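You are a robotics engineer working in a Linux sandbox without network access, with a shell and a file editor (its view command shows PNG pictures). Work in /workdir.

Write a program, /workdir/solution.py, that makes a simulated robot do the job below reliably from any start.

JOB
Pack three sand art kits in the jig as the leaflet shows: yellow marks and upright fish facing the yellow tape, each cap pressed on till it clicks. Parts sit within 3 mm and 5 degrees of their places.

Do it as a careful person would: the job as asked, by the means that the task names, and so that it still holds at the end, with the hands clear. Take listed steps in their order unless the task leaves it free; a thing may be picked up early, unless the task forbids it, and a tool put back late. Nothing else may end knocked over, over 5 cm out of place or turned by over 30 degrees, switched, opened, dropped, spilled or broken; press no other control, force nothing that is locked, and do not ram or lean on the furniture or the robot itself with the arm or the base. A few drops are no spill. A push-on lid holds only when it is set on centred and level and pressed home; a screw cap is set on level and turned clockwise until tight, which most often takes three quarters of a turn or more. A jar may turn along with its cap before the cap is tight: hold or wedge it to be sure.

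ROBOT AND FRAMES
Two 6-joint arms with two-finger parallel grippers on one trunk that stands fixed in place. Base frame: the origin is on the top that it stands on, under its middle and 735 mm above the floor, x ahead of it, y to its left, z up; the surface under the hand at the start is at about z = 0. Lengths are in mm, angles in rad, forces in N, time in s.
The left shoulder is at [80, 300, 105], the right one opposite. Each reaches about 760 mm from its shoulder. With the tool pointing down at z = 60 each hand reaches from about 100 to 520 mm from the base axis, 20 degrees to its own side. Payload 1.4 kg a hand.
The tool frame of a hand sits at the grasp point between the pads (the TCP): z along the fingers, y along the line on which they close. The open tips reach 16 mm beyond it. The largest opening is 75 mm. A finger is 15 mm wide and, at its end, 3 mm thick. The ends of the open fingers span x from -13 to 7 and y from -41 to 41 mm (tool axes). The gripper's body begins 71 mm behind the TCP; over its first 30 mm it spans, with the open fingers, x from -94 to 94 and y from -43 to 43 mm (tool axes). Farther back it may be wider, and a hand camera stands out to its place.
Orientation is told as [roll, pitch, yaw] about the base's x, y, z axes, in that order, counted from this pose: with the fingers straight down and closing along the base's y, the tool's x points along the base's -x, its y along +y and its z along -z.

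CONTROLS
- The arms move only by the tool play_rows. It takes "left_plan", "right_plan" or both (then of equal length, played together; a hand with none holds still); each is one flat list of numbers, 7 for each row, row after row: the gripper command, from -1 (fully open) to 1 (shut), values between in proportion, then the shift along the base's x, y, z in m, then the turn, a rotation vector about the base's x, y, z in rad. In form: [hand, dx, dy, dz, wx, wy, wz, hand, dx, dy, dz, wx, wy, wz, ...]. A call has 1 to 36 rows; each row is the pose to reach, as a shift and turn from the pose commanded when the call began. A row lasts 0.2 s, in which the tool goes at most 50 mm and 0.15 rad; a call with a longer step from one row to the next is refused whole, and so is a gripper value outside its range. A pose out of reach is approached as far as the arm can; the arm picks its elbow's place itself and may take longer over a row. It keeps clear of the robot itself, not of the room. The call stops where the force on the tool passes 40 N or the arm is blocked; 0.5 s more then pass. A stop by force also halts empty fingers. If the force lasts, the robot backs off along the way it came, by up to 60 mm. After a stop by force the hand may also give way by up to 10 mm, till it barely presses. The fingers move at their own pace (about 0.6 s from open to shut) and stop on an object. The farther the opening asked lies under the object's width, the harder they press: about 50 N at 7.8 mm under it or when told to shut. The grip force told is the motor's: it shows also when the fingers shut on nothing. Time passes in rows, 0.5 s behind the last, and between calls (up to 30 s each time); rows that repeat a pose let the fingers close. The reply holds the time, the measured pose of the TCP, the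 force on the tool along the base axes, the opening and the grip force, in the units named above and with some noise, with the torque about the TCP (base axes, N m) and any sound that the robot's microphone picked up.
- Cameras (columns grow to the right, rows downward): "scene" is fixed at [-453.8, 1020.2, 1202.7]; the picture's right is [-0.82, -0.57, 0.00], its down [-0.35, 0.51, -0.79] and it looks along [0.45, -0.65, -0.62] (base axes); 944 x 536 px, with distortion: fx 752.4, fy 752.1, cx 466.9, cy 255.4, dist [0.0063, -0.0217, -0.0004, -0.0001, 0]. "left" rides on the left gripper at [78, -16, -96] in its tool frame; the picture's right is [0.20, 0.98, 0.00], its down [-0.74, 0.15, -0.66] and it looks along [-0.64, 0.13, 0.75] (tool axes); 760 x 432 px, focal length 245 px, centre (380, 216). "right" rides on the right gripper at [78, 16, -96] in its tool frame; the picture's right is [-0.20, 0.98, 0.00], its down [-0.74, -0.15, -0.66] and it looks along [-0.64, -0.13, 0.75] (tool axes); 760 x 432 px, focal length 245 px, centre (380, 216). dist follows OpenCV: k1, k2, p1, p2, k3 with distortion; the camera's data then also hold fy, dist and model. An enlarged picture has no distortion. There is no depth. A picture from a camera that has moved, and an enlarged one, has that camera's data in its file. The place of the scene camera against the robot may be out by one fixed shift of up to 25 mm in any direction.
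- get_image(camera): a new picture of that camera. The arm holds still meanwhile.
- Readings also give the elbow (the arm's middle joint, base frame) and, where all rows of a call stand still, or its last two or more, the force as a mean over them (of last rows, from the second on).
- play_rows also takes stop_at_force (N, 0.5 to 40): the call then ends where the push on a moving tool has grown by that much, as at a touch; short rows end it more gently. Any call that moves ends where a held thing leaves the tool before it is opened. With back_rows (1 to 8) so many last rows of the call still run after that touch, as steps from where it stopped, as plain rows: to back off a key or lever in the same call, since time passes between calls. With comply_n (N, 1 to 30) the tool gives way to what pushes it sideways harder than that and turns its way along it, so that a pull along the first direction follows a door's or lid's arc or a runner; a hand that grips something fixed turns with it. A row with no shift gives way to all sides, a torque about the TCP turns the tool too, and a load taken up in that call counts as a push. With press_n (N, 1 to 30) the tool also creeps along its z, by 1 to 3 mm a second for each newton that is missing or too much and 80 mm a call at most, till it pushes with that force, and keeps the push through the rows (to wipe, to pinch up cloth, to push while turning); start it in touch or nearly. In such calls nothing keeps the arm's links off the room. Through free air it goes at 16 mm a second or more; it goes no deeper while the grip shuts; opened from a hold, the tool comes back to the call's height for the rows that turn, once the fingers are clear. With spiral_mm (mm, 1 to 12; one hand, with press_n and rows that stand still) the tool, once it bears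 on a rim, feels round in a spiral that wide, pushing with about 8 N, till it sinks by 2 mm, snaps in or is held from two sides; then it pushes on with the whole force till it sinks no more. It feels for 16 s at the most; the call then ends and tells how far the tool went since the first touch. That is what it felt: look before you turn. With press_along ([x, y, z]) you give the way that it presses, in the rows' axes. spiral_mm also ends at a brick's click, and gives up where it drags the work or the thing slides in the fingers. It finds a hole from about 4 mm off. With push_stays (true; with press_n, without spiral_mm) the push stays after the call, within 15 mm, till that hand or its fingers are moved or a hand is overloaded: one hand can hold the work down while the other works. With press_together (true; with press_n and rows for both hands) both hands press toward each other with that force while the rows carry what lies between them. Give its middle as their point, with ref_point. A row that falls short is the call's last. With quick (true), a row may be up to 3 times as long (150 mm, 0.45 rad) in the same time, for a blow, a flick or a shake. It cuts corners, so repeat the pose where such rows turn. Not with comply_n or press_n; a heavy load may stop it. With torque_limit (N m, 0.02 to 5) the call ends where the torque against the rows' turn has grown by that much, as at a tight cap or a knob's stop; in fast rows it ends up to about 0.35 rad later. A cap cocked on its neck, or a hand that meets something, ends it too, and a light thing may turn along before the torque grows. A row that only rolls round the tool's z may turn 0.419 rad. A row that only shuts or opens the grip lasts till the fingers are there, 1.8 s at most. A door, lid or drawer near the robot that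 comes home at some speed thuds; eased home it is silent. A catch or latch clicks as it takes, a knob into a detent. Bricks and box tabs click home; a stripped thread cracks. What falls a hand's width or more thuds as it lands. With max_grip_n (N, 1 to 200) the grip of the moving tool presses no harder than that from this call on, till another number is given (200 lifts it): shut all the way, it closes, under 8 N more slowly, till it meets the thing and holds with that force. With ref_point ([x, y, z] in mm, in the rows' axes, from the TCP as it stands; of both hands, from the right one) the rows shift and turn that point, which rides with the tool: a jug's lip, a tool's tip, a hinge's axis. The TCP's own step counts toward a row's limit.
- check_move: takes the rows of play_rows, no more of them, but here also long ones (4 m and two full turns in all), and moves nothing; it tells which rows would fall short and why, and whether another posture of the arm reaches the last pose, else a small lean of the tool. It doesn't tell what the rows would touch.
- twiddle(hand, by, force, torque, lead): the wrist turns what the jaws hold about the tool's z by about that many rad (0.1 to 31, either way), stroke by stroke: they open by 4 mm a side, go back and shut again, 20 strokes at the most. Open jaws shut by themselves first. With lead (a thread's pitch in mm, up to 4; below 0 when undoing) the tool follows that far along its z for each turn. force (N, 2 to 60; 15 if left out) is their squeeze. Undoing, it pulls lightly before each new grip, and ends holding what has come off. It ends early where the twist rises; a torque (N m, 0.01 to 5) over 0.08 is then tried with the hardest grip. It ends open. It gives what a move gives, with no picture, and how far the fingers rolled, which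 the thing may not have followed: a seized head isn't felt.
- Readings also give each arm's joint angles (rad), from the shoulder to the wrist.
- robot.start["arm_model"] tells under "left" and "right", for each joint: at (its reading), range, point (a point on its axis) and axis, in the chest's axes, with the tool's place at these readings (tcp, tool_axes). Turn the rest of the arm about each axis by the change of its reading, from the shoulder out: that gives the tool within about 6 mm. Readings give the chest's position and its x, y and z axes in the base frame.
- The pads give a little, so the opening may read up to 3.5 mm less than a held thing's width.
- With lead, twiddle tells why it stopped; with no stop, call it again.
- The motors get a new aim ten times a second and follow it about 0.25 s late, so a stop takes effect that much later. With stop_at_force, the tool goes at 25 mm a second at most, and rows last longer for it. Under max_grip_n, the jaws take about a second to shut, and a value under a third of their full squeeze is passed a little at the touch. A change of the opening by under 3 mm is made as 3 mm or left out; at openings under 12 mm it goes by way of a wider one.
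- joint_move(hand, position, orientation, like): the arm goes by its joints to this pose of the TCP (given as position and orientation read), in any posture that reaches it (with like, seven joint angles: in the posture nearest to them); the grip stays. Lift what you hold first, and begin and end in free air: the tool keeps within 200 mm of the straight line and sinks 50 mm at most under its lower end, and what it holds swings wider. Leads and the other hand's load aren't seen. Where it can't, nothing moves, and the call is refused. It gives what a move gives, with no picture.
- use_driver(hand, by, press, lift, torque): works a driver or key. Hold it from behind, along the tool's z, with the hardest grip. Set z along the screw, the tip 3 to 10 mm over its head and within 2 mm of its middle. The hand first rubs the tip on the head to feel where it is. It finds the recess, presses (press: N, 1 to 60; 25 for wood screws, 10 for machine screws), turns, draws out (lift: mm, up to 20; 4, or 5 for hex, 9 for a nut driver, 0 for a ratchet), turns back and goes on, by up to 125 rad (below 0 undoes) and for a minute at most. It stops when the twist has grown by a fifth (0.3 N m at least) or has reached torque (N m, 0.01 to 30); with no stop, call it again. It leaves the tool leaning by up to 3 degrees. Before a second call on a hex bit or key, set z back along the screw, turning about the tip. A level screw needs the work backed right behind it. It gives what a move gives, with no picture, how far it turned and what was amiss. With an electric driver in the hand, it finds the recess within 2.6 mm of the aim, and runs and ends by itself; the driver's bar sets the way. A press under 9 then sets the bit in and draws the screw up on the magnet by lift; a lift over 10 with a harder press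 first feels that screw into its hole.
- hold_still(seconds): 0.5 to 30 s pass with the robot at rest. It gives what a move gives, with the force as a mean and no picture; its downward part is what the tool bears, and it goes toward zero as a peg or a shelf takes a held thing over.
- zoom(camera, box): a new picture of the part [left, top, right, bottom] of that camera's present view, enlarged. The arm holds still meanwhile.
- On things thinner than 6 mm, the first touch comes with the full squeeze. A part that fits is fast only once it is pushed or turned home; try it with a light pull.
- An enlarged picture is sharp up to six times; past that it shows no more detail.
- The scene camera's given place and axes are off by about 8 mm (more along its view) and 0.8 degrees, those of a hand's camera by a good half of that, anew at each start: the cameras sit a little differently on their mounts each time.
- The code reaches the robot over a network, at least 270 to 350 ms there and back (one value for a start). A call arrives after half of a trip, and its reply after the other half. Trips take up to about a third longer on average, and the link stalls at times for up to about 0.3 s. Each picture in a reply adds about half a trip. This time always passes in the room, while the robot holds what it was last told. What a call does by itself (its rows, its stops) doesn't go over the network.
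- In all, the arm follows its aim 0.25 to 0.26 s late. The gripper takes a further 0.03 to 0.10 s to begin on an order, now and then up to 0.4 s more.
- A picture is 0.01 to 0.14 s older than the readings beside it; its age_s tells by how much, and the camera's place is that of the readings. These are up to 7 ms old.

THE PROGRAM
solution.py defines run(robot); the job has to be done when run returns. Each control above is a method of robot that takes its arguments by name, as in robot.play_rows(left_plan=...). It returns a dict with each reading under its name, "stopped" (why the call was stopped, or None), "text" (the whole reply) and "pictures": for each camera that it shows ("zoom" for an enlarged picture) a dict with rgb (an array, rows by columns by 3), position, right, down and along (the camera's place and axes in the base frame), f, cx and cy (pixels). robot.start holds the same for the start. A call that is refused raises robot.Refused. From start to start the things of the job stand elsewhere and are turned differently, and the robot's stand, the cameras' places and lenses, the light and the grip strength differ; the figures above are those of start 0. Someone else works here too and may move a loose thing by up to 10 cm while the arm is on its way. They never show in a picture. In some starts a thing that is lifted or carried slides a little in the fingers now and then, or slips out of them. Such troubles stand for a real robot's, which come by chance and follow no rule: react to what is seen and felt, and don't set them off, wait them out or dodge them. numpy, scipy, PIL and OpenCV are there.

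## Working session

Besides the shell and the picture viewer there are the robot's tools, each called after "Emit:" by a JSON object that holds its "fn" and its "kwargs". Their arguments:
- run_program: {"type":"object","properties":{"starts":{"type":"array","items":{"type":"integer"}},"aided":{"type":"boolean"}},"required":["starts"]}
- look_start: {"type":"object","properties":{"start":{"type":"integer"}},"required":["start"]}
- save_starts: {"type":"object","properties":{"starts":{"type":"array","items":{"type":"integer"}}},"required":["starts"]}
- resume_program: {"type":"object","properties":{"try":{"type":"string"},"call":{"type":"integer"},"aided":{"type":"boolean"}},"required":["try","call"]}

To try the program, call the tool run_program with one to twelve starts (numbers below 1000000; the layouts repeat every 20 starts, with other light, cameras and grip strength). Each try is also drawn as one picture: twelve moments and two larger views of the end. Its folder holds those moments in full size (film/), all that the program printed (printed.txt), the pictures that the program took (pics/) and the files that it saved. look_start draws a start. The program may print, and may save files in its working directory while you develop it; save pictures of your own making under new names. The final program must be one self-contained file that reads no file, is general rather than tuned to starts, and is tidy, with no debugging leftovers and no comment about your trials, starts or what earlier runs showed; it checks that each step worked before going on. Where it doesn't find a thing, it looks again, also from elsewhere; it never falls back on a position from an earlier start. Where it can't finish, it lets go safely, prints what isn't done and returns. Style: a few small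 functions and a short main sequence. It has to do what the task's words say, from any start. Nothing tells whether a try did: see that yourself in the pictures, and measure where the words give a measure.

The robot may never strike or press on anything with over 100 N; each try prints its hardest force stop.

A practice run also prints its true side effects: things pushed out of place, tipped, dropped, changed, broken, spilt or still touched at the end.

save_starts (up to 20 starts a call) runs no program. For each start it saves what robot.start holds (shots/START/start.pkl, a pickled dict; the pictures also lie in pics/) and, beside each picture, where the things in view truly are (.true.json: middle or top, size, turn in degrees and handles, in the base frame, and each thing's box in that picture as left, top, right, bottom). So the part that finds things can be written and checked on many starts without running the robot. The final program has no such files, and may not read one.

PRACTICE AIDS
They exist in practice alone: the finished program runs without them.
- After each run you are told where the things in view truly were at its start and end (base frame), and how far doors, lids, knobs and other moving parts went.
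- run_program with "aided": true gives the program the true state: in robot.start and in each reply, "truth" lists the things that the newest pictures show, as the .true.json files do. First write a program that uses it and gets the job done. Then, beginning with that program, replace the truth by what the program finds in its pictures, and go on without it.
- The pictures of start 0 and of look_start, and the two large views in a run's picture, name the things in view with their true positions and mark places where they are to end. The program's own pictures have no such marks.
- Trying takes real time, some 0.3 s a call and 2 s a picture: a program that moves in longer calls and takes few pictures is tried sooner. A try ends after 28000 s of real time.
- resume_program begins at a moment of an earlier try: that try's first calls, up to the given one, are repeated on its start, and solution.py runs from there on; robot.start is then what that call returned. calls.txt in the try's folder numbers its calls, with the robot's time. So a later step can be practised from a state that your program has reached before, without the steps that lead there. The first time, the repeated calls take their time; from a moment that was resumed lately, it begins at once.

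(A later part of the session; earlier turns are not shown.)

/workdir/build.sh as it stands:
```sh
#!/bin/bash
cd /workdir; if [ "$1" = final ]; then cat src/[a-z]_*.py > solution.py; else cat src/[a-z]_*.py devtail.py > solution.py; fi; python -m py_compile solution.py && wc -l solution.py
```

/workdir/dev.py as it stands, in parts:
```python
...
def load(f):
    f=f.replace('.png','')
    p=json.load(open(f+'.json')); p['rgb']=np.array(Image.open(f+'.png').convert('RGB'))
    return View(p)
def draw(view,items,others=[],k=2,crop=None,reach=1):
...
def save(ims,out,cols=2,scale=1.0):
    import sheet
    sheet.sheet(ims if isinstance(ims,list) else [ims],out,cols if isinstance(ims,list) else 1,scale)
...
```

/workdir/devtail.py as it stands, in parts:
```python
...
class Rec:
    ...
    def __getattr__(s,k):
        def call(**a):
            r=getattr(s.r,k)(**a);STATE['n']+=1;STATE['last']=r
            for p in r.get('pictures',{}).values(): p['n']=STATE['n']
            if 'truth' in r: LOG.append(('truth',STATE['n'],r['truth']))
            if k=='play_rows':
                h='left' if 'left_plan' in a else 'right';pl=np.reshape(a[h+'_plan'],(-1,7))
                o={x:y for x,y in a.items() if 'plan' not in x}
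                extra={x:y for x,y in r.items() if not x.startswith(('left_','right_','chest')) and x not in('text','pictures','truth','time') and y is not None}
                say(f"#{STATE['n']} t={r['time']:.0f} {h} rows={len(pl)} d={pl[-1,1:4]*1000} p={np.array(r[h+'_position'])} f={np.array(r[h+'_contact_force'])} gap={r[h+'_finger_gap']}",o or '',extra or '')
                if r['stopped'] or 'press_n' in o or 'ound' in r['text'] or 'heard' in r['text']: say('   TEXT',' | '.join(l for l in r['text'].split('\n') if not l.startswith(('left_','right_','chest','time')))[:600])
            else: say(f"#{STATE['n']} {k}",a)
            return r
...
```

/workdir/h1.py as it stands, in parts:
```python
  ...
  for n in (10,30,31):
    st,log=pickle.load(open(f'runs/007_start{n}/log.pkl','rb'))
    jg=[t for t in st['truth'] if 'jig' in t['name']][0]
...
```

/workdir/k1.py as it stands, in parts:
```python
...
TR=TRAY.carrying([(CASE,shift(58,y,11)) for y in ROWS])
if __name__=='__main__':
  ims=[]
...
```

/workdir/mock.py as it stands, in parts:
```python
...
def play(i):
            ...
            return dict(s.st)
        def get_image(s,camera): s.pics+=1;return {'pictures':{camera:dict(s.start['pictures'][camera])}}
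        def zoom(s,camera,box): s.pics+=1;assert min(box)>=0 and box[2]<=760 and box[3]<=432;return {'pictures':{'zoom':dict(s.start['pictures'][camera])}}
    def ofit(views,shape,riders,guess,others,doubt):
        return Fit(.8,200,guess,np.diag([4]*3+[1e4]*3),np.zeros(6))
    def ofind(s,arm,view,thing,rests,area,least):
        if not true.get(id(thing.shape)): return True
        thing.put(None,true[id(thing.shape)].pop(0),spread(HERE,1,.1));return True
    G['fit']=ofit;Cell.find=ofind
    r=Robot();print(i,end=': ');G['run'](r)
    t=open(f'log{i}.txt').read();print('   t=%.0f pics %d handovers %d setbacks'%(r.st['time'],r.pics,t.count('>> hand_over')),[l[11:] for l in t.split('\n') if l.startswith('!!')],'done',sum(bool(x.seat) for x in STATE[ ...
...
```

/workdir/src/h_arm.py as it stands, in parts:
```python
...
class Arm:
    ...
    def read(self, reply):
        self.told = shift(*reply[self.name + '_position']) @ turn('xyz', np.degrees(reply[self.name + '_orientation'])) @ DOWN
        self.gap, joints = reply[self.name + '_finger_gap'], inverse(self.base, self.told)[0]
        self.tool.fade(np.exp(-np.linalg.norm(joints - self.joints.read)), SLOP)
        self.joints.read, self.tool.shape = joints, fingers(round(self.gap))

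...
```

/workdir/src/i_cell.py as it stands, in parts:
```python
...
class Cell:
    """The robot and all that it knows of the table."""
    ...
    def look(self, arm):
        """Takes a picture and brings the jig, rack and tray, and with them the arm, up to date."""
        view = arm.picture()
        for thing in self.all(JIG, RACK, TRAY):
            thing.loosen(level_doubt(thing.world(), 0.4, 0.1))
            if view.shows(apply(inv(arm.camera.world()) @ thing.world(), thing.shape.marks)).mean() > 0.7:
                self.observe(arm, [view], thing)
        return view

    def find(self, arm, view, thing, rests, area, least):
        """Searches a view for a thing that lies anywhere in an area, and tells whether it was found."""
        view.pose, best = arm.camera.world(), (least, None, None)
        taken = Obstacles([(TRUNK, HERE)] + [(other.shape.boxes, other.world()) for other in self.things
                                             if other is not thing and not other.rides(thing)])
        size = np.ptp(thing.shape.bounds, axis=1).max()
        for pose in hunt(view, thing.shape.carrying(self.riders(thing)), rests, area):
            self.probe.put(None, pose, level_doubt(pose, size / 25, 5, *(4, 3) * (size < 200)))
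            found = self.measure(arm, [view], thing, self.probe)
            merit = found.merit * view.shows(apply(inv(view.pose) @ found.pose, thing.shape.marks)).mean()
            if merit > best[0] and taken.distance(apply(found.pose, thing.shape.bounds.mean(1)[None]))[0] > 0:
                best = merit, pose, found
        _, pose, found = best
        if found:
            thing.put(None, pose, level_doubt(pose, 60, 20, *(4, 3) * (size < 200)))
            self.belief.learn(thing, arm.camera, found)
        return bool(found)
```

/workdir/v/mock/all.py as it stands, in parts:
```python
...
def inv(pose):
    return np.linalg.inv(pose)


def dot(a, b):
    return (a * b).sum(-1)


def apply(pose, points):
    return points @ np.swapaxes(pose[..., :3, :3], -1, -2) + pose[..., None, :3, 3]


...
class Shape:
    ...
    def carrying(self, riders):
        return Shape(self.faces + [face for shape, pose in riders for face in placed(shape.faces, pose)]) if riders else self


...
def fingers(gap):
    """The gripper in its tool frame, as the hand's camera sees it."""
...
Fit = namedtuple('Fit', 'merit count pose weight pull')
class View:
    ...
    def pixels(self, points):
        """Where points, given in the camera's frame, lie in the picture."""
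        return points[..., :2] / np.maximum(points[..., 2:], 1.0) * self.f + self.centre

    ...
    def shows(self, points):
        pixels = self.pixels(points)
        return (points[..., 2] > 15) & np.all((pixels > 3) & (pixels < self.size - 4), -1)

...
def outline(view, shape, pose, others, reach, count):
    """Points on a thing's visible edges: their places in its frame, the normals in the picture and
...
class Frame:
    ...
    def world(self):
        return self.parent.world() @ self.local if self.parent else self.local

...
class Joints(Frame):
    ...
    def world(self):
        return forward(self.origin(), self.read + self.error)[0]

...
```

```bash
cd /workdir && python - <<'E'
s=open('src/i_cell.py').read()
s=s.replace("        size = np.ptp(thing.shape.bounds, axis=1).max()\n","        size = np.ptp(thing.shape.bounds, axis=1).max()\n        uneven = (4, 3) if size < 200 else (0, 0)\n").replace("*(4, 3) * (size < 200)","*uneven")
open('src/i_cell.py','w').write(s)
s=open('mock.py').read()
s=s.replace("    G['fit']=ofit;Cell.find=ofind","    if not os.environ.get('REAL'): G['fit']=ofit;Cell.find=ofind")
open('mock.py','w').write(s)
E
export OMP_NUM_THREADS=1 OPENBLAS_NUM_THREADS=1; REAL=1 timeout 40 python mock.py 0; head -30 v/mock/log0.txt; ./build.sh; ls runs/009_start4 runs/009_start4/pics; cat runs/009_start4/log.txt | head
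```

```text
>> survey 
#1 t=1 left rows=3 d=[-24.71   0.15 107.73] p=[372.29 297.05 228.73] f=[-0.8  0.2 -0.1] gap=75.0  {'arm_model': {'left': {'at': [0.00628, 0.43912, 0.0, 1.30568, 1.40918, 1.56696, 0.00785], 'range': [[-2.58309, 3.01942], [-1.53589, 2.05949], [0.0, 0.0], [0.03491, 3.05433], [-1.53589, 1.53589], [0.03491, 3.10669], [-2.05949, 2.05949]], 'point': [[60.0, 300.0, -40.9], [80.0, 299.9, 0.0], [80.0, 299.9, 0.0], [192.2, 299.2, 239.0], [443.9, 297.6, 255.7], [482.5, 297.4, 181.2], [442.6, 297.5, 146.4]], 'axis': [[0.0, 0.0, -1.0], [0.0062, 1.0, 0.0], [0.0, 0.0, 0.0], [0.0062, 1.0, 0.0], [0.0062, 1.0, 0.0], [0.9999, -0.0062, -0.0123], [0.0124, 0.0038, 0.9999]], 'slides': [False, False, False, False, False, False, False], 'tcp': [397.0, 296.9, 15.9], 'tool_axes': [[-0.9999, -0.0016, 0.0124], [-0.0017, 1.0, -0.0037], [-0.0124, -0.0038, -0.9999]]}, 'right': {'at': [-1.01055, 0.01745, 0.0, 1.79647, 1.31196, 1.57656, -1.0177], 'range': [[-2.58309, 3.01942], [-1.53589, 2.05949], [0.0, 0.0], [0.03491, 3.05433], [-1.53589, 1.53589], [0.03491, 3.10669], [-2.05949, 2.05949]], 'point': [[60.0, -300.0, -40.9], [70.6, -316.9, 0.0], [70.6, -316.9, 0.0], [73.1, -320.8, 264.0], [207.1, -534.5, 263.2], [228.7, -569.0, 189.9], [207.9, -536.1, 154.0]], 'axis': [[0.0, 0.0, 1.0], [0.8471, 0.5314, 0.0], [0.0, 0.0, 0.0], [0.8471, 0.5314, 0.0], [0.8471, 0.5314, 0.0], [-0.5313, 0.847, -0.0156], [0.0034, -0.0163, -0.9999]], 'slides': [False, False, False, False, False, False, False], 'tcp': [164.3, -538.5, 22.8], 'tool_axes': [[-1.0, -0.0071, -0.0033], [-0.007, 0.9998, -0.0163], [0.0034, -0.0163, -0.9999]]}}}
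#2 t=5 left rows=14 d=[-319.21  239.62  -45.43] p=[ 53.09 536.67 183.31] f=[-0.8  0.2 -0.1] gap=75.0  {'arm_model': {'left': {'at': [0.00628, 0.43912, 0.0, 1.30568, 1.40918, 1.56696, 0.00785], 'range': [[-2.58309, 3.01942], [-1.53589, 2.05949], [0.0, 0.0], [0.03491, 3.05433], [-1.53589, 1.53589], [0.03491, 3.10669], [-2.05949, 2.05949]], 'point': [[60.0, 300.0, -40.9], [80.0, 299.9, 0.0], [80.0, 299.9, 0.0], [192.2, 299.2, 239.0], [443.9, 297.6, 255.7], [482.5, 297.4, 181.2], [442.6, 297.5, 146.4]], 'axis': [[0.0, 0.0, -1.0], [0.0062, 1.0, 0.0], [0.0, 0.0, 0.0], [0.0062, 1.0, 0.0], [0.0062, 1.0, 0.0], [0.9999, -0.0062, -0.0123], [0.0124, 0.0038, 0.9999]], 'slides': [False, False, False, False, False, False, False], 'tcp': [397.0, 296.9, 15.9], 'tool_axes': [[-0.9999, -0.0016, 0.0124], [-0.0017, 1.0, -0.0037], [-0.0124, -0.0038, -0.9999]]}, 'right': {'at': [-1.01055, 0.01745, 0.0, 1.79647, 1.31196, 1.57656, -1.0177], 'range': [[-2.58309, 3.01942], [-1.53589, 2.05949], [0.0, 0.0], [0.03491, 3.05433], [-1.53589, 1.53589], [0.03491, 3.10669], [-2.05949, 2.05949]], 'point': [[60.0, -300.0, -40.9], [70.6, -316.9, 0.0], [70.6, -316.9, 0.0], [73.1, -320.8, 264.0], [207.1, -534.5, 263.2], [228.7, -569.0, 189.9], [207.9, -536.1, 154.0]], 'axis': [[0.0, 0.0, 1.0], [0.8471, 0.5314, 0.0], [0.0, 0.0, 0.0], [0.8471, 0.5314, 0.0], [0.8471, 0.5314, 0.0], [-0.5313, 0.847, -0.0156], [0.0034, -0.0163, -0.9999]], 'slides': [False, False, False, False, False, False, False], 'tcp': [164.3, -538.5, 22.8], 'tool_axes': [[-1.0, -0.0071, -0.0033], [-0.007, 0.9998, -0.0163], [0.0034, -0.0163, -0.9999]]}}}
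#3 t=7 right rows=3 d=[-11.78  18.79  80.03] p=[ 152.42 -519.71  207.73] f=[ 0.4 -0.4  0. ] gap=75.0  {'arm_model': {'left': {'at': [0.00628, 0.43912, 0.0, 1.30568, 1.40918, 1.56696, 0.00785], 'range': [[-2.58309, 3.01942], [-1.53589, 2.05949], [0.0, 0.0], [0.03491, 3.05433], [-1.53589, 1.53589], [0.03491, 3.10669], [-2.05949, 2.05949]], 'point': [[60.0, 300.0, -40.9], [80.0, 299.9, 0.0], [80.0, 299.9, 0.0], [192.2, 299.2, 239.0], [443.9, 297.6, 255.7], [482.5, 297.4, 181.2], [442.6, 297.5, 146.4]], 'axis': [[0.0, 0.0, -1.0], [0.0062, 1.0, 0.0], [0.0, 0.0, 0.0], [0.0062, 1.0, 0.0], [0.0062, 1.0, 0.0], [0.9999, -0.0062, -0.0123], [0.0124, 0.0038, 0.9999]], 'slides': [False, False, False, False, False, False, False], 'tcp': [397.0, 296.9, 15.9], 'tool_axes': [[-0.9999, -0.0016, 0.0124], [-0.0017, 1.0, -0.0037], [-0.0124, -0.0038, -0.9999]]}, 'right': {'at': [-1.01055, 0.01745, 0.0, 1.79647, 1.31196, 1.57656, -1.0177], 'range': [[-2.58309, 3.01942], [-1.53589, 2.05949], [0.0, 0.0], [0.03491, 3.05433], [-1.53589, 1.53589], [0.03491, 3.10669], [-2.05949, 2.05949]], 'point': [[60.0, -300.0, -40.9], [70.6, -316.9, 0.0], [70.6, -316.9, 0.0], [73.1, -320.8, 264.0], [207.1, -534.5, 263.2], [228.7, -569.0, 189.9], [207.9, -536.1, 154.0]], 'axis': [[0.0, 0.0, 1.0], [0.8471, 0.5314, 0.0], [0.0, 0.0, 0.0], [0.8471, 0.5314, 0.0], [0.8471, 0.5314, 0.0], [-0.5313, 0.847, -0.0156], [0.0034, -0.0163, -0.9999]], 'slides': [False, False, False, False, False, False, False], 'tcp': [164.3, -538.5, 22.8], 'tool_axes': [[-1.0, -0.0071, -0.0033], [-0.007, 0.9998, -0.0163], [0.0034, -0.0163, -0.9999]]}}}
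#4 t=10 right rows=14 d=[-99.33 -16.96 -24.43] p=[  53.09 -536.67  183.31] f=[ 0.4 -0.4  0. ] gap=75.0  {'arm_model': {'left': {'at': [0.00628, 0.43912, 0.0, 1.30568, 1.40918, 1.56696, 0.00785], 'range': [[-2.58309, 3.01942], [-1.53589, 2.05949], [0.0, 0.0], [0.03491, 3.05433], [-1.53589, 1.53589], [0.03491, 3.10669], [-2.05949, 2.05949]], 'point': [[60.0, 300.0, -40.9], [80.0, 299.9, 0.0], [80.0, 299.9, 0.0], [192.2, 299.2, 239.0], [443.9, 297.6, 255.7], [482.5, 297.4, 181.2], [442.6, 297.5, 146.4]], 'axis': [[0.0, 0.0, -1.0], [0.0062, 1.0, 0.0], [0.0, 0.0, 0.0], [0.0062, 1.0, 0.0], [0.0062, 1.0, 0.0], [0.9999, -0.0062, -0.0123], [0.0124, 0.0038, 0.9999]], 'slides': [False, False, False, False, False, False, False], 'tcp': [397.0, 296.9, 15.9], 'tool_axes': [[-0.9999, -0.0016, 0.0124], [-0.0017, 1.0, -0.0037], [-0.0124, -0.0038, -0.9999]]}, 'right': {'at': [-1.01055, 0.01745, 0.0, 1.79647, 1.31196, 1.57656, -1.0177], 'range': [[-2.58309, 3.01942], [-1.53589, 2.05949], [0.0, 0.0], [0.03491, 3.05433], [-1.53589, 1.53589], [0.03491, 3.10669], [-2.05949, 2.05949]], 'point': [[60.0, -300.0, -40.9], [70.6, -316.9, 0.0], [70.6, -316.9, 0.0], [73.1, -320.8, 264.0], [207.1, -534.5, 263.2], [228.7, -569.0, 189.9], [207.9, -536.1, 154.0]], 'axis': [[0.0, 0.0, 1.0], [0.8471, 0.5314, 0.0], [0.0, 0.0, 0.0], [0.8471, 0.5314, 0.0], [0.8471, 0.5314, 0.0], [-0.5313, 0.847, -0.0156], [0.0034, -0.0163, -0.9999]], 'slides': [False, False, False, False, False, False, False], 'tcp': [164.3, -538.5, 22.8], 'tool_axes': [[-1.0, -0.0071, -0.0033], [-0.007, 0.9998, -0.0163], [0.0034, -0.0163, -0.9999]]}}}
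#5 t=13 right rows=10 d=[288.2  196.81  44.4 ] p=[ 341.28 -339.86  227.71] f=[ 0.4 -0.4  0. ] gap=75.0  {'arm_model': {'left': {'at': [0.00628, 0.43912, 0.0, 1.30568, 1.40918, 1.56696, 0.00785], 'range': [[-2.58309, 3.01942], [-1.53589, 2.05949], [0.0, 0.0], [0.03491, 3.05433], [-1.53589, 1.53589], [0.03491, 3.10669], [-2.05949, 2.05949]], 'point': [[60.0, 300.0, -40.9], [80.0, 299.9, 0.0], [80.0, 299.9, 0.0], [192.2, 299.2, 239.0], [443.9, 297.6, 255.7], [482.5, 297.4, 181.2], [442.6, 297.5, 146.4]], 'axis': [[0.0, 0.0, -1.0], [0.0062, 1.0, 0.0], [0.0, 0.0, 0.0], [0.0062, 1.0, 0.0], [0.0062, 1.0, 0.0], [0.9999, -0.0062, -0.0123], [0.0124, 0.0038, 0.9999]], 'slides': [False, False, False, False, False, False, False], 'tcp': [397.0, 296.9, 15.9], 'tool_axes': [[-0.9999, -0.0016, 0.0124], [-0.0017, 1.0, -0.0037], [-0.0124, -0.0038, -0.9999]]}, 'right': {'at': [-1.01055, 0.01745, 0.0, 1.79647, 1.31196, 1.57656, -1.0177], 'range': [[-2.58309, 3.01942], [-1.53589, 2.05949], [0.0, 0.0], [0.03491, 3.05433], [-1.53589, 1.53589], [0.03491, 3.10669], [-2.05949, 2.05949]], 'point': [[60.0, -300.0, -40.9], [70.6, -316.9, 0.0], [70.6, -316.9, 0.0], [73.1, -320.8, 264.0], [207.1, -534.5, 263.2], [228.7, -569.0, 189.9], [207.9, -536.1, 154.0]], 'axis': [[0.0, 0.0, 1.0], [0.8471, 0.5314, 0.0], [0.0, 0.0, 0.0], [0.8471, 0.5314, 0.0], [0.8471, 0.5314, 0.0], [-0.5313, 0.847, -0.0156], [0.0034, -0.0163, -0.9999]], 'slides': [False, False, False, False, False, False, False], 'tcp': [164.3, -538.5, 22.8], 'tool_axes': [[-1.0, -0.0071, -0.0033], [-0.007, 0.9998, -0.0163], [0.0034, -0.0163, -0.9999]]}}}
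#6 get_image {'camera': 'right'}
    fit[0] JIG merit 0.02 n 137 step [-138.81 -347.41  -48.55   -8.18    2.97    2.44] sd [127.03 126.56  25.88   3.     3.18   3.19]
    fit[1] RACK merit 0.04 n 170 step [  69.07 -357.68  -60.07   -8.42   -2.12    2.59] sd [127.03 126.56  25.88   3.     3.18   3.19]
    fit[2] TRAY merit -0.00 n 177 step [ 92.14 -61.56 -15.78  -1.45  -2.31   0.44] sd [127.03 126.56  25.88   3.     3.18   3.19]
    fit[3] fingers merit 0.71 n 171 step [ 0.87  5.62  3.98  0.09  0.04 -0.16] sd [4.03 4.05 4.02 0.3  0.3  0.3 ]
    find JIG False [(0.33, 10), (0.32, 11), (0.29, 5), (0.29, 4)] [    0.     0. -2000.] 0.0 [0. 0. 1.]
    find RACK False [(0.23, 16), (0.22, 21), (0.15, 22), (0.15, 19)] [    0.     0. -2000.] 0.0 [0. 0. 1.]
    find TRAY False [(0.29, 29), (0.27, 26), (0.24, 33), (0.23, 32)] [    0.     0. -2000.] 0.0 [0. 0. 1.]
    find LEAFLET False [(0.37, 42), (0.34, 43), (0.31, 37), (0.31, 35)] [    0.     0. -2000.] 0.0 [0. 0. 1.]
#7 t=16 right rows=10 d=[-288.2  -196.81  -44.4 ] p=[  53.09 -536.67  183.31] f=[ 0.4 -0.4  0. ] gap=75.0  {'arm_model': {'left': {'at': [0.00628, 0.43912, 0.0, 1.30568, 1.40918, 1.56696, 0.00785], 'range': [[-2.58309, 3.01942], [-1.53589, 2.05949], [0.0, 0.0], [0.03491, 3.05433], [-1.53589, 1.53589], [0.03491, 3.10669], [-2.05949, 2.05949]], 'point': [[60.0, 300.0, -40.9], [80.0, 299.9, 0.0], [80.0, 299.9, 0.0], [192.2, 299.2, 239.0], [443.9, 297.6, 255.7], [482.5, 297.4, 181.2], [442.6, 297.5, 146.4]], 'axis': [[0.0, 0.0, -1.0], [0.0062, 1.0, 0.0], [0.0, 0.0, 0.0], [0.0062, 1.0, 0.0], [0.0062, 1.0, 0.0], [0.9999, -0.0062, -0.0123], [0.0124, 0.0038, 0.9999]], 'slides': [False, False, False, False, False, False, False], 'tcp': [397.0, 296.9, 15.9], 'tool_axes': [[-0.9999, -0.0016, 0.0124], [-0.0017, 1.0, -0.0037], [-0.0124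, -0.0038, -0.9999]]}, 'right': {'at': [-1.01055, 0.01745, 0.0, 1.79647, 1.31196, 1.57656, -1.0177], 'range': [[-2.58309, 3.01942], [-1.53589, 2.05949], [0.0, 0.0], [0.03491, 3.05433], [-1.53589, 1.53589], [0.03491, 3.10669], [-2.05949, 2.05949]], 'point': [[60.0, -300.0, -40.9], [70.6, -316.9, 0.0], [70.6, -316.9, 0.0], [73.1, -320.8, 264.0], [207.1, -534.5, 263.2], [228.7, -569.0, 189.9], [207.9, -536.1, 154.0]], 'axis': [[0.0, 0.0, 1.0], [0.8471, 0.5314, 0.0], [0.0, 0.0, 0.0], [0.8471, 0.5314, 0.0], [0.8471, 0.5314, 0.0], [-0.5313, 0.847, -0.0156], [0.0034, -0.0163, -0.9999]], 'slides': [False, False, False, False, False, False, False], 'tcp': [164.3, -538.5, 22.8], 'tool_axes': [[-1.0, -0.0071, -0.0033], [-0.007, 0.9998, -0.0163], [0.0034, -0.0163, -0.9999]]}}}
#8 t=19 left rows=13 d=[ 223.71 -346.74   88.48] p=[276.8  189.93 271.79] f=[-0.8  0.2 -0.1] gap=75.0  {'arm_model': {'left': {'at': [0.00628, 0.43912, 0.0, 1.30568, 1.40918, 1.56696, 0.00785], 'range': [[-2.58309, 3.01942], [-1.53589, 2.05949], [0.0, 0.0], [0.03491, 3.05433], [-1.53589, 1.53589], [0.03491, 3.10669], [-2.05949, 2.05949]], 'point': [[60.0, 300.0, -40.9], [80.0, 299.9, 0.0], [80.0, 299.9, 0.0], [192.2, 299.2, 239.0], [443.9, 297.6, 255.7], [482.5, 297.4, 181.2], [442.6, 297.5, 146.4]], 'axis': [[0.0, 0.0, -1.0], [0.0062, 1.0, 0.0], [0.0, 0.0, 0.0], [0.0062, 1.0, 0.0], [0.0062, 1.0, 0.0], [0.9999, -0.0062, -0.0123], [0.0124, 0.0038, 0.9999]], 'slides': [False, False, False, False, False, False, False], 'tcp': [397.0, 296.9, 15.9], 'tool_axes': [[-0.9999, -0.0016, 0.0124], [-0.0017, 1.0, -0.0037], [-0.0124, -0.0038, -0.9999]]}, 'right': {'at': [-1.01055, 0.01745, 0.0, 1.79647, 1.31196, 1.57656, -1.0177], 'range': [[-2.58309, 3.01942], [-1.53589, 2.05949], [0.0, 0.0], [0.03491, 3.05433], [-1.53589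, 1.53589], [0.03491, 3.10669], [-2.05949, 2.05949]], 'point': [[60.0, -300.0, -40.9], [70.6, -316.9, 0.0], [70.6, -316.9, 0.0], [73.1, -320.8, 264.0], [207.1, -534.5, 263.2], [228.7, -569.0, 189.9], [207.9, -536.1, 154.0]], 'axis': [[0.0, 0.0, 1.0], [0.8471, 0.5314, 0.0], [0.0, 0.0, 0.0], [0.8471, 0.5314, 0.0], [0.8471, 0.5314, 0.0], [-0.5313, 0.847, -0.0156], [0.0034, -0.0163, -0.9999]], 'slides': [False, False, False, False, False, False, False], 'tcp': [164.3, -538.5, 22.8], 'tool_axes': [[-1.0, -0.0071, -0.0033], [-0.007, 0.9998, -0.0163], [0.0034, -0.0163, -0.9999]]}}}
#9 get_image {'camera': 'left'}
    fit[44] JIG merit 0.06 n 117 step [-203.21  127.16   -7.03    3.09    4.89    0.01] sd [143.77 109.53  20.31   2.6    3.57   3.12]
    fit[45] RACK merit 0.12 n 77 step [-107.2   155.39  -14.95    3.7     2.57   -0.21] sd [143.77 109.53  20.31   2.6    3.57   3.12]
    fit[46] TRAY merit 0.12 n 104 step [-170.24  164.26  -11.97    3.95    4.14    0.18] sd [143.77 109.53  20.31   2.6    3.57   3.12]
    fit[47] fingers merit 0.84 n 174 step [ 2.56  4.08  2.11 -0.38  0.01  0.17] sd [4.03 4.05 4.02 0.3  0.3  0.3 ]
    find JIG False [(0.22, 49), (0.13, 53), (0.12, 52), (0.11, 56)] [    0.     0. -2000.] 0.0 [0. 0. 1.]
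    find RACK False [(0.09, 67), (0.08, 62), (0.08, 59), (0.07, 60)] [    0.     0. -2000.] 0.0 [0. 0. 1.]
    find TRAY False [(0.09, 74), (0.07, 72), (0.07, 70), (0.06, 77)] [    0.     0. -2000.] 0.0 [0. 0. 1.]
    find LEAFLET False [(0.45, 81), (0.32, 79), (0.23, 82), (0.22, 85)] [    0.     0. -2000.] 0.0 [0. 0. 1.]
#10 t=23 left rows=13 d=[-223.71  346.74  -88.48] p=[ 53.09 536.67 183.31] f=[-0.8  0.2 -0.1] gap=75.0  {'arm_model': {'left': {'at': [0.00628, 0.43912, 0.0, 1.30568, 1.40918, 1.56696, 0.00785], 'range': [[-2.58309, 3.01942], [-1.53589, 2.05949], [0.0, 0.0], [0.03491, 3.05433], [-1.53589, 1.53589], [0.03491, 3.10669], [-2.05949, 2.05949]], 'point': [[60.0, 300.0, -40.9], [80.0, 299.9, 0.0], [80.0, 299.9, 0.0], [192.2, 299.2, 239.0], [443.9, 297.6, 255.7], [482.5, 297.4, 181.2], [442.6, 297.5, 146.4]], 'axis': [[0.0, 0.0, -1.0], [0.0062, 1.0, 0.0], [0.0, 0.0, 0.0], [0.0062, 1.0, 0.0], [0.0062, 1.0, 0.0], [0.9999, -0.0062, -0.0123], [0.0124, 0.0038, 0.9999]], 'slides': [False, False, False, False, False, False, False], 'tcp': [397.0, 296.9, 15.9], 'tool_axes': [[-0.9999, -0.0016, 0.0124], [-0.0017, 1.0, -0.0037], [-0.0124, -0.0038, -0.9999]]}, 'right': {'at': [-1.01055, 0.01745, 0.0, 1.79647, 1.31196, 1.57656, -1.0177], 'range': [[-2.58309, 3.01942], [-1.53589, 2.05949], [0.0, 0.0], [0.03491, 3.05433], [-1.53589, 1.53589], [0.03491, 3.10669], [-2.05949, 2.05949]], 'point': [[60.0, -300.0, -40.9], [70.6, -316.9, 0.0], [70.6, -316.9, 0.0], [73.1, -320.8, 264.0], [207.1, -534.5, 263.2], [228.7, -569.0, 189.9], [207.9, -536.1, 154.0]], 'axis': [[0.0, 0.0, 1.0], [0.8471, 0.5314, 0.0], [0.0, 0.0, 0.0], [0.8471, 0.5314, 0.0], [0.8471, 0.5314, 0.0], [-0.5313, 0.847, -0.0156], [0.0034, -0.0163, -0.9999]], 'slides': [False, False, False, False, False, False, False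], 'tcp': [164.3, -538.5, 22.8], 'tool_axes': [[-1.0, -0.0071, -0.0033], [-0.007, 0.9998, -0.0163], [0.0034, -0.0163, -0.9999]]}}}
#11 t=27 right rows=17 d=[225.4  409.05  11.89] p=[ 278.49 -127.63  195.2 ] f=[ 0.4 -0.4  0. ] gap=75.0  {'arm_model': {'left': {'at': [0.00628, 0.43912, 0.0, 1.30568, 1.40918, 1.56696, 0.00785], 'range': [[-2.58309, 3.01942], [-1.53589, 2.05949], [0.0, 0.0], [0.03491, 3.05433], [-1.53589, 1.53589], [0.03491, 3.10669], [-2.05949, 2.05949]], 'point': [[60.0, 300.0, -40.9], [80.0, 299.9, 0.0], [80.0, 299.9, 0.0], [192.2, 299.2, 239.0], [443.9, 297.6, 255.7], [482.5, 297.4, 181.2], [442.6, 297.5, 146.4]], 'axis': [[0.0, 0.0, -1.0], [0.0062, 1.0, 0.0], [0.0, 0.0, 0.0], [0.0062, 1.0, 0.0], [0.0062, 1.0, 0.0], [0.9999, -0.0062, -0.0123], [0.0124, 0.0038, 0.9999]], 'slides': [False, False, False, False, False, False, False], 'tcp': [397.0, 296.9, 15.9], 'tool_axes': [[-0.9999, -0.0016, 0.0124], [-0.0017, 1.0, -0.0037], [-0.0124, -0.0038, -0.9999]]}, 'right': {'at': [-1.01055, 0.01745, 0.0, 1.79647, 1.31196, 1.57656, -1.0177], 'range': [[-2.58309, 3.01942], [-1.53589, 2.05949], [0.0, 0.0], [0.03491, 3.05433], [-1.53589, 1.53589], [0.03491, 3.10669], [-2.05949, 2.05949]], 'point': [[60.0, -300.0, -40.9], [70.6, -316.9, 0.0], [70.6, -316.9, 0.0], [73.1, -320.8, 264.0], [207.1, -534.5, 263.2], [228.7, -569.0, 189.9], [207.9, -536.1, 154.0]], 'axis': [[0.0, 0.0, 1.0], [0.8471, 0.5314, 0.0], [0.0, 0.0, 0.0], [0.8471, 0.5314, 0.0], [0.8471, 0.5314, 0.0], [-0.5313, 0.847, -0.0156], [0.0034, -0.0163, -0.9999]], 'slides': [False, False, False, False, False, False, False], 'tcp': [164.3, -538.5, 22.8], 'tool_axes': [[-1.0, -0.0071, -0.0033], [-0.007, 0.9998, -0.0163], [0.0034, -0.0163, -0.9999]]}}}
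#12 get_image {'camera': 'right'}
    fit[88] JIG merit 0.08 n 132 step [536.32 -63.53 -64.76  -0.86 -13.61   3.58] sd [147.42 103.37  21.39   2.58   3.75   2.92]
1273 solution.py
runs/009_start4:
calls.txt
film
film.png
log.pkl
log.txt
pics
printed.txt
solution.py

runs/009_start4/pics:
000_left.json
000_left.png
000_right.json
000_right.png
000_scene.json
000_scene.png
008_right.json
008_right.png
>> survey 
#1 t=1 left rows=3 d=[-24.91   0.2  107.66] p=[373.1 296.7 224.5] f=[0.4 1.2 0.4] gap=75.0  {"left joints allow a turn about the tool's z of": [2.094, -2.094]}
#2 t=5 left rows=14 d=[-320.01  239.97  -41.19] p=[ 54.5 536.2 187. ] f=[ 0.  -1.2 -1.7] gap=75.0  {"left joints allow a turn about the tool's z of": [2.269, -2.269]}
#3 t=7 right rows=3 d=[-11.69  18.26  79.62] p=[ 153.7 -517.4  207.8] f=[ 0.  -1.   0.8] gap=75.0  {"right joints allow a turn about the tool's z of": [3.316, -1.047]}
#4 t=10 right rows=14 d=[-100.61  -19.27  -24.49] p=[  53.3 -537.1  183.1] f=[-0.1  0.9 -0.6] gap=75.0  {"right joints allow a turn about the tool's z of": [2.269, -2.269]}
#5 t=14 right rows=14 d=[197.83 195.19  39.22] p=[ 250.7 -346.3  221.8] f=[-0.9 -0.2  1.2] gap=75.0  {"right joints allow a turn about the tool's z of": [0.0, -4.538]}
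#6 get_image {'camera': 'right'}
    fit[6] JIG merit 0.16 n 36 step [-36.16 181.43  23.15   4.33   1.13  -1.18] sd [110.76 144.92  24.52   3.52   2.82   2.99]
    fit[7] RACK merit 0.12 n 116 step [ 66.99 335.49  44.43   8.08  -1.34  -2.19] sd [110.76 144.92  24.52   3.52   2.82   2.99]
    fit[8] TRAY merit 0.18 n 159 step [ 59.76 291.73  42.02   7.06  -1.12  -1.9 ] sd [110.76 144.92  24.52   3.52   2.82   2.99]
```

```bash
cd /workdir && python - <<'E'
s=open('src/i_cell.py').read()
s=s.replace('''            if view.shows(apply(inv(arm.camera.world()) @ thing.world(), thing.shape.marks)).mean() > 0.7:
''','''            marks = apply(inv(arm.camera.world()) @ thing.world(), thing.shape.marks)
            if (view.shows(marks) & (dot(marks, marks) < 600 ** 2)).mean() > 0.7:
''')
open('src/i_cell.py','w').write(s)
s=open('devtail.py').read()
s=s.replace("x.startswith(('left_','right_','chest'))","x.startswith(('left','right','chest','arm_model'))").replace("l.startswith(('left_','right_','chest','time'))","l.startswith(('left','right','chest','time'))")
open('devtail.py','w').write(s)
E
cat > rep.py <<'E'
"""replay of logged fits: python rep.py RUN idx idx ... -> v/a.png"""
from dev import *
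import sys
def shp(r): return globals()[r] if isinstance(r,str) else fingers(r)
class Run:
    def __init__(s,name):
        s.dir=glob.glob(f'/workdir/runs/{name}*')[0] if not os.path.isdir(name) else name;s.log=pickle.load(open(s.dir+'/log.pkl','rb'))
        calls=[int(l.split()[0][1:]) for l in open(s.dir+'/log.txt') if l.startswith('#') and l.split()[1] in('get_image','zoom')]
        files=sorted([f for f in glob.glob(s.dir+'/pics/*.png') if not os.path.basename(f).startswith('000')],key=lambda f:int(os.path.basename(f).split('_')[0]))
        s.pic=dict(zip(calls,files))
    def get(s,k):
        _,n,vs,shape,riders,guess,others,doubt,f=s.log[k];views=[]
        for vn,pose,*_ in vs:
            v=load(s.pic[vn]);v.pose=pose;views.append(v)
        return views,shp(shape),[(shp(a),b) for a,b in riders],guess,[(shp(a),b.astype(float)) for a,b in others],doubt,Fit(*f)
    def show(s,k,guess=False,pose=None,z=1):
        views,shape,riders,g,others,doubt,f=s.get(k);W=shape.carrying(riders)
        im=draw(views[0],[(W,f.pose if pose is None else pose)],others,k=z)
        if guess:
            m=outline(views[0],W,g,others,1,300)[0]
            for p in (views[0].pixels(apply(inv(views[0].pose)@g,m))+.5)*z-.5: cv2.circle(im,tuple((p*16).astype(int)),10,(255,0,255),-1,cv2.LINE_AA,4)
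        cv2.putText(im,f'{k} #{s.log[k][1]} {s.log[k][3]} {f.merit:.2f}',(5,20),0,.6,(255,0,0),2);return im
if __name__=='__main__':
    r=Run(sys.argv[1]);ks=[a for a in sys.argv[2:]]
    ims=[r.show(int(k.rstrip('g')),k.endswith('g')) for k in ks]
    save(ims,'v/a.png',min(len(ims),2 if len(ims)<=4 else 3),1.0 if len(ims)<=4 else .85)
E
./build.sh
```

```text
1274 solution.py
```

Emit:
{"fn": "run_program", "kwargs": {"starts": [4,10], "aided": true}}

```text
start 4: the program ran to its end; ended at 131 s after 38 calls; force stops 0; side effects: none; picture: runs/010_start4/film.png
truly, at the start (base frame, mm): packing jig middle [263.0, -84.0, 20.0], turned -32.0 degrees; clear kit case middle [215.0, 137.0, 65.0], turned -90.0 degrees; fish picture board middle [214.0, -375.0, 71.0], turned -90.0 degrees; carded sand strip middle [215.0, -458.0, 67.0], turned -90.0 degrees; long peeling stick middle [213.0, -509.0, 68.0], turned -90.0 degrees; clear kit case middle [295.0, 137.0, 65.0], turned -90.0 degrees; fish picture board middle [294.0, -375.0, 71.0], turned -90.0 degrees; carded sand strip middle [295.0, -458.0, 67.0], turned -90.0 degrees; long peeling stick middle [294.0, -512.0, 68.0], turned -90.0 degrees; clear kit case middle [375.0, 137.0, 65.0], turned -90.0 degrees; fish picture board middle [377.0, -375.0, 71.0], turned -90.0 degrees; carded sand strip middle [375.0, -458.0, 67.0], turned -90.0 degrees; long peeling stick middle [376.0, -508.0, 68.0], turned -90.0 degrees; red header cap middle [215.0, 255.0, 33.0], turned -90.0 degrees; red header cap middle [307.0, 295.0, 21.0], turned 118.0 degrees; red header cap middle [408.0, 254.0, 21.0], turned 38.0 degrees
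truly, at the end (base frame, mm): packing jig middle [263.0, -84.0, 20.0], turned -32.0 degrees; clear kit case middle [215.0, 137.0, 65.0], turned -90.0 degrees; fish picture board middle [214.0, -375.0, 71.0], turned -90.0 degrees; carded sand strip middle [215.0, -458.0, 67.0], turned -90.0 degrees; long peeling stick middle [213.0, -509.0, 68.0], turned -90.0 degrees; clear kit case middle [295.0, 137.0, 65.0], turned -90.0 degrees; fish picture board middle [294.0, -375.0, 71.0], turned -90.0 degrees; carded sand strip middle [295.0, -458.0, 67.0], turned -90.0 degrees; long peeling stick middle [294.0, -512.0, 68.0], turned -90.0 degrees; clear kit case middle [375.0, 137.0, 65.0], turned -90.0 degrees; fish picture board middle [377.0, -375.0, 71.0], turned -90.0 degrees; carded sand strip middle [375.0, -458.0, 67.0], turned -90.0 degrees; long peeling stick middle [376.0, -508.0, 68.0], turned -90.0 degrees; red header cap middle [215.0, 255.0, 33.0], turned -90.0 degrees; red header cap middle [307.0, 295.0, 21.0], turned 118.0 degrees; red header cap middle [408.0, 254.0, 21.0], turned 38.0 degrees
Traceback (most recent call last):
  File "solution.py", line 1268, in run
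    try: _run(Rec(robot))
         ~~~~^^^^^^^^^^^^
  File "solution.py", line 1201, in run
    survey(cell)
    ~~~~~~^^^^^^
  File "solution.py", line 1255, in g
    say('>>',name,*[getattr(x,'name',None) or (nm(x.shape)+str(x.world()[:3,3].round()) if isinstance(x,Thing) else x if isinstance(x,(int,np.integer)) else '') for x in a]);return f(*a,**k)
                                                                                                                                                                                     ~^^^^^^^^
  File "solution.py", line 1010, in survey
    raise Setback('the jig, rack, tray or leaflet is not to be seen')
<run_path>.Setback: the jig, rack, tray or leaflet is not to be seen
cpu 22 calls 38

start 10: the program ran to its end; ended at 691 s after 419 calls; force stops 0; side effects: kit strip0 is still touched; picture: runs/010_start10/film.png
truly, at the start (base frame, mm): packing jig middle [275.0, -120.0, 20.0], turned -90.0 degrees; clear kit case middle [215.0, 137.0, 65.0], turned -90.0 degrees; fish picture board middle [214.0, -375.0, 71.0], turned -90.0 degrees; carded sand strip middle [215.0, -458.0, 67.0], turned -90.0 degrees; long peeling stick middle [212.0, -509.0, 68.0], turned -88.0 degrees; clear kit case middle [295.0, 137.0, 65.0], turned -90.0 degrees; fish picture board middle [294.0, -375.0, 71.0], turned -90.0 degrees; carded sand strip middle [295.0, -458.0, 67.0], turned -90.0 degrees; long peeling stick middle [294.0, -512.0, 68.0], turned -90.0 degrees; clear kit case middle [375.0, 137.0, 65.0], turned -90.0 degrees; fish picture board middle [377.0, -375.0, 71.0], turned -90.0 degrees; carded sand strip middle [375.0, -458.0, 67.0], turned -90.0 degrees; long peeling stick middle [376.0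, -508.0, 68.0], turned -90.0 degrees; red header cap middle [215.0, 255.0, 33.0], turned -90.0 degrees; red header cap middle [295.0, 255.0, 33.0], turned -90.0 degrees; red header cap middle [375.0, 255.0, 33.0], turned -90.0 degrees
truly, at the end (base frame, mm): packing jig middle [275.0, -120.0, 20.0], turned -90.0 degrees; clear kit case middle [275.0, -121.0, 64.0], turned -90.0 degrees; fish picture board middle [281.0, -10.0, 73.0], turned -90.0 degrees; carded sand strip middle [260.0, -205.0, 181.0], turned -91.0 degrees; long peeling stick middle [215.0, -507.0, 68.0], turned -89.0 degrees; clear kit case middle [275.0, -229.0, 64.0], turned -90.0 degrees; fish picture board middle [280.0, -122.0, 73.0], turned -90.0 degrees; carded sand strip middle [295.0, -458.0, 67.0], turned -90.0 degrees; long peeling stick middle [297.0, -511.0, 68.0], turned -90.0 degrees; clear kit case middle [276.0, -10.0, 64.0], turned -90.0 degrees; fish picture board middle [281.0, -229.0, 73.0], turned -90.0 degrees; carded sand strip middle [272.0, -101.0, 69.0], turned -90.0 degrees; long peeling stick middle [377.0, -508.0, 68.0], turned -90.0 degrees; red header cap middle [295.0, 255.0, 33.0], turned -90.0 degrees; red header cap middle [375.0, 255.0, 33.0], turned -90.0 degrees; card board middle [295.0, -425.0, 17.0], turned -90.0 degrees
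Traceback (most recent call last):
  File "solution.py", line 1268, in run
    try: _run(Rec(robot))
         ~~~~^^^^^^^^^^^^
  File "solution.py", line 1205, in run
    pack(cell, kind, [Seat(case, shift(*place), depth) for case in cell.all(CASE)])
    ~~~~^^^^^^^^^^^^^^^^^^^^^^^^^^^^^^^^^^^^^^^^^^^^^^^^^^^^^^^^^^^^^^^^^^^^^^^^^^^
  File "solution.py", line 1192, in pack
    advance(cell, kind, seats)
    ~~~~~~~^^^^^^^^^^^^^^^^^^^
  File "solution.py", line 1179, in advance
    put(cell, arm, kind, seat, spins[1])
    ~~~^^^^^^^^^^^^^^^^^^^^^^^^^^^^^^^^^
  File "solution.py", line 1255, in g
    say('>>',name,*[getattr(x,'name',None) or (nm(x.shape)+str(x.world()[:3,3].round()) if isinstance(x,Thing) else x if isinstance(x,(int,np.integer)) else '') for x in a]);return f(*a,**k)
                                                                                                                                                                                     ~^^^^^^^^
  File "solution.py", line 1125, in put
    raise Setback(f'a {kind.name} would not go in')
<run_path>.Setback: a strip would not go in
cpu 73 calls 419
```

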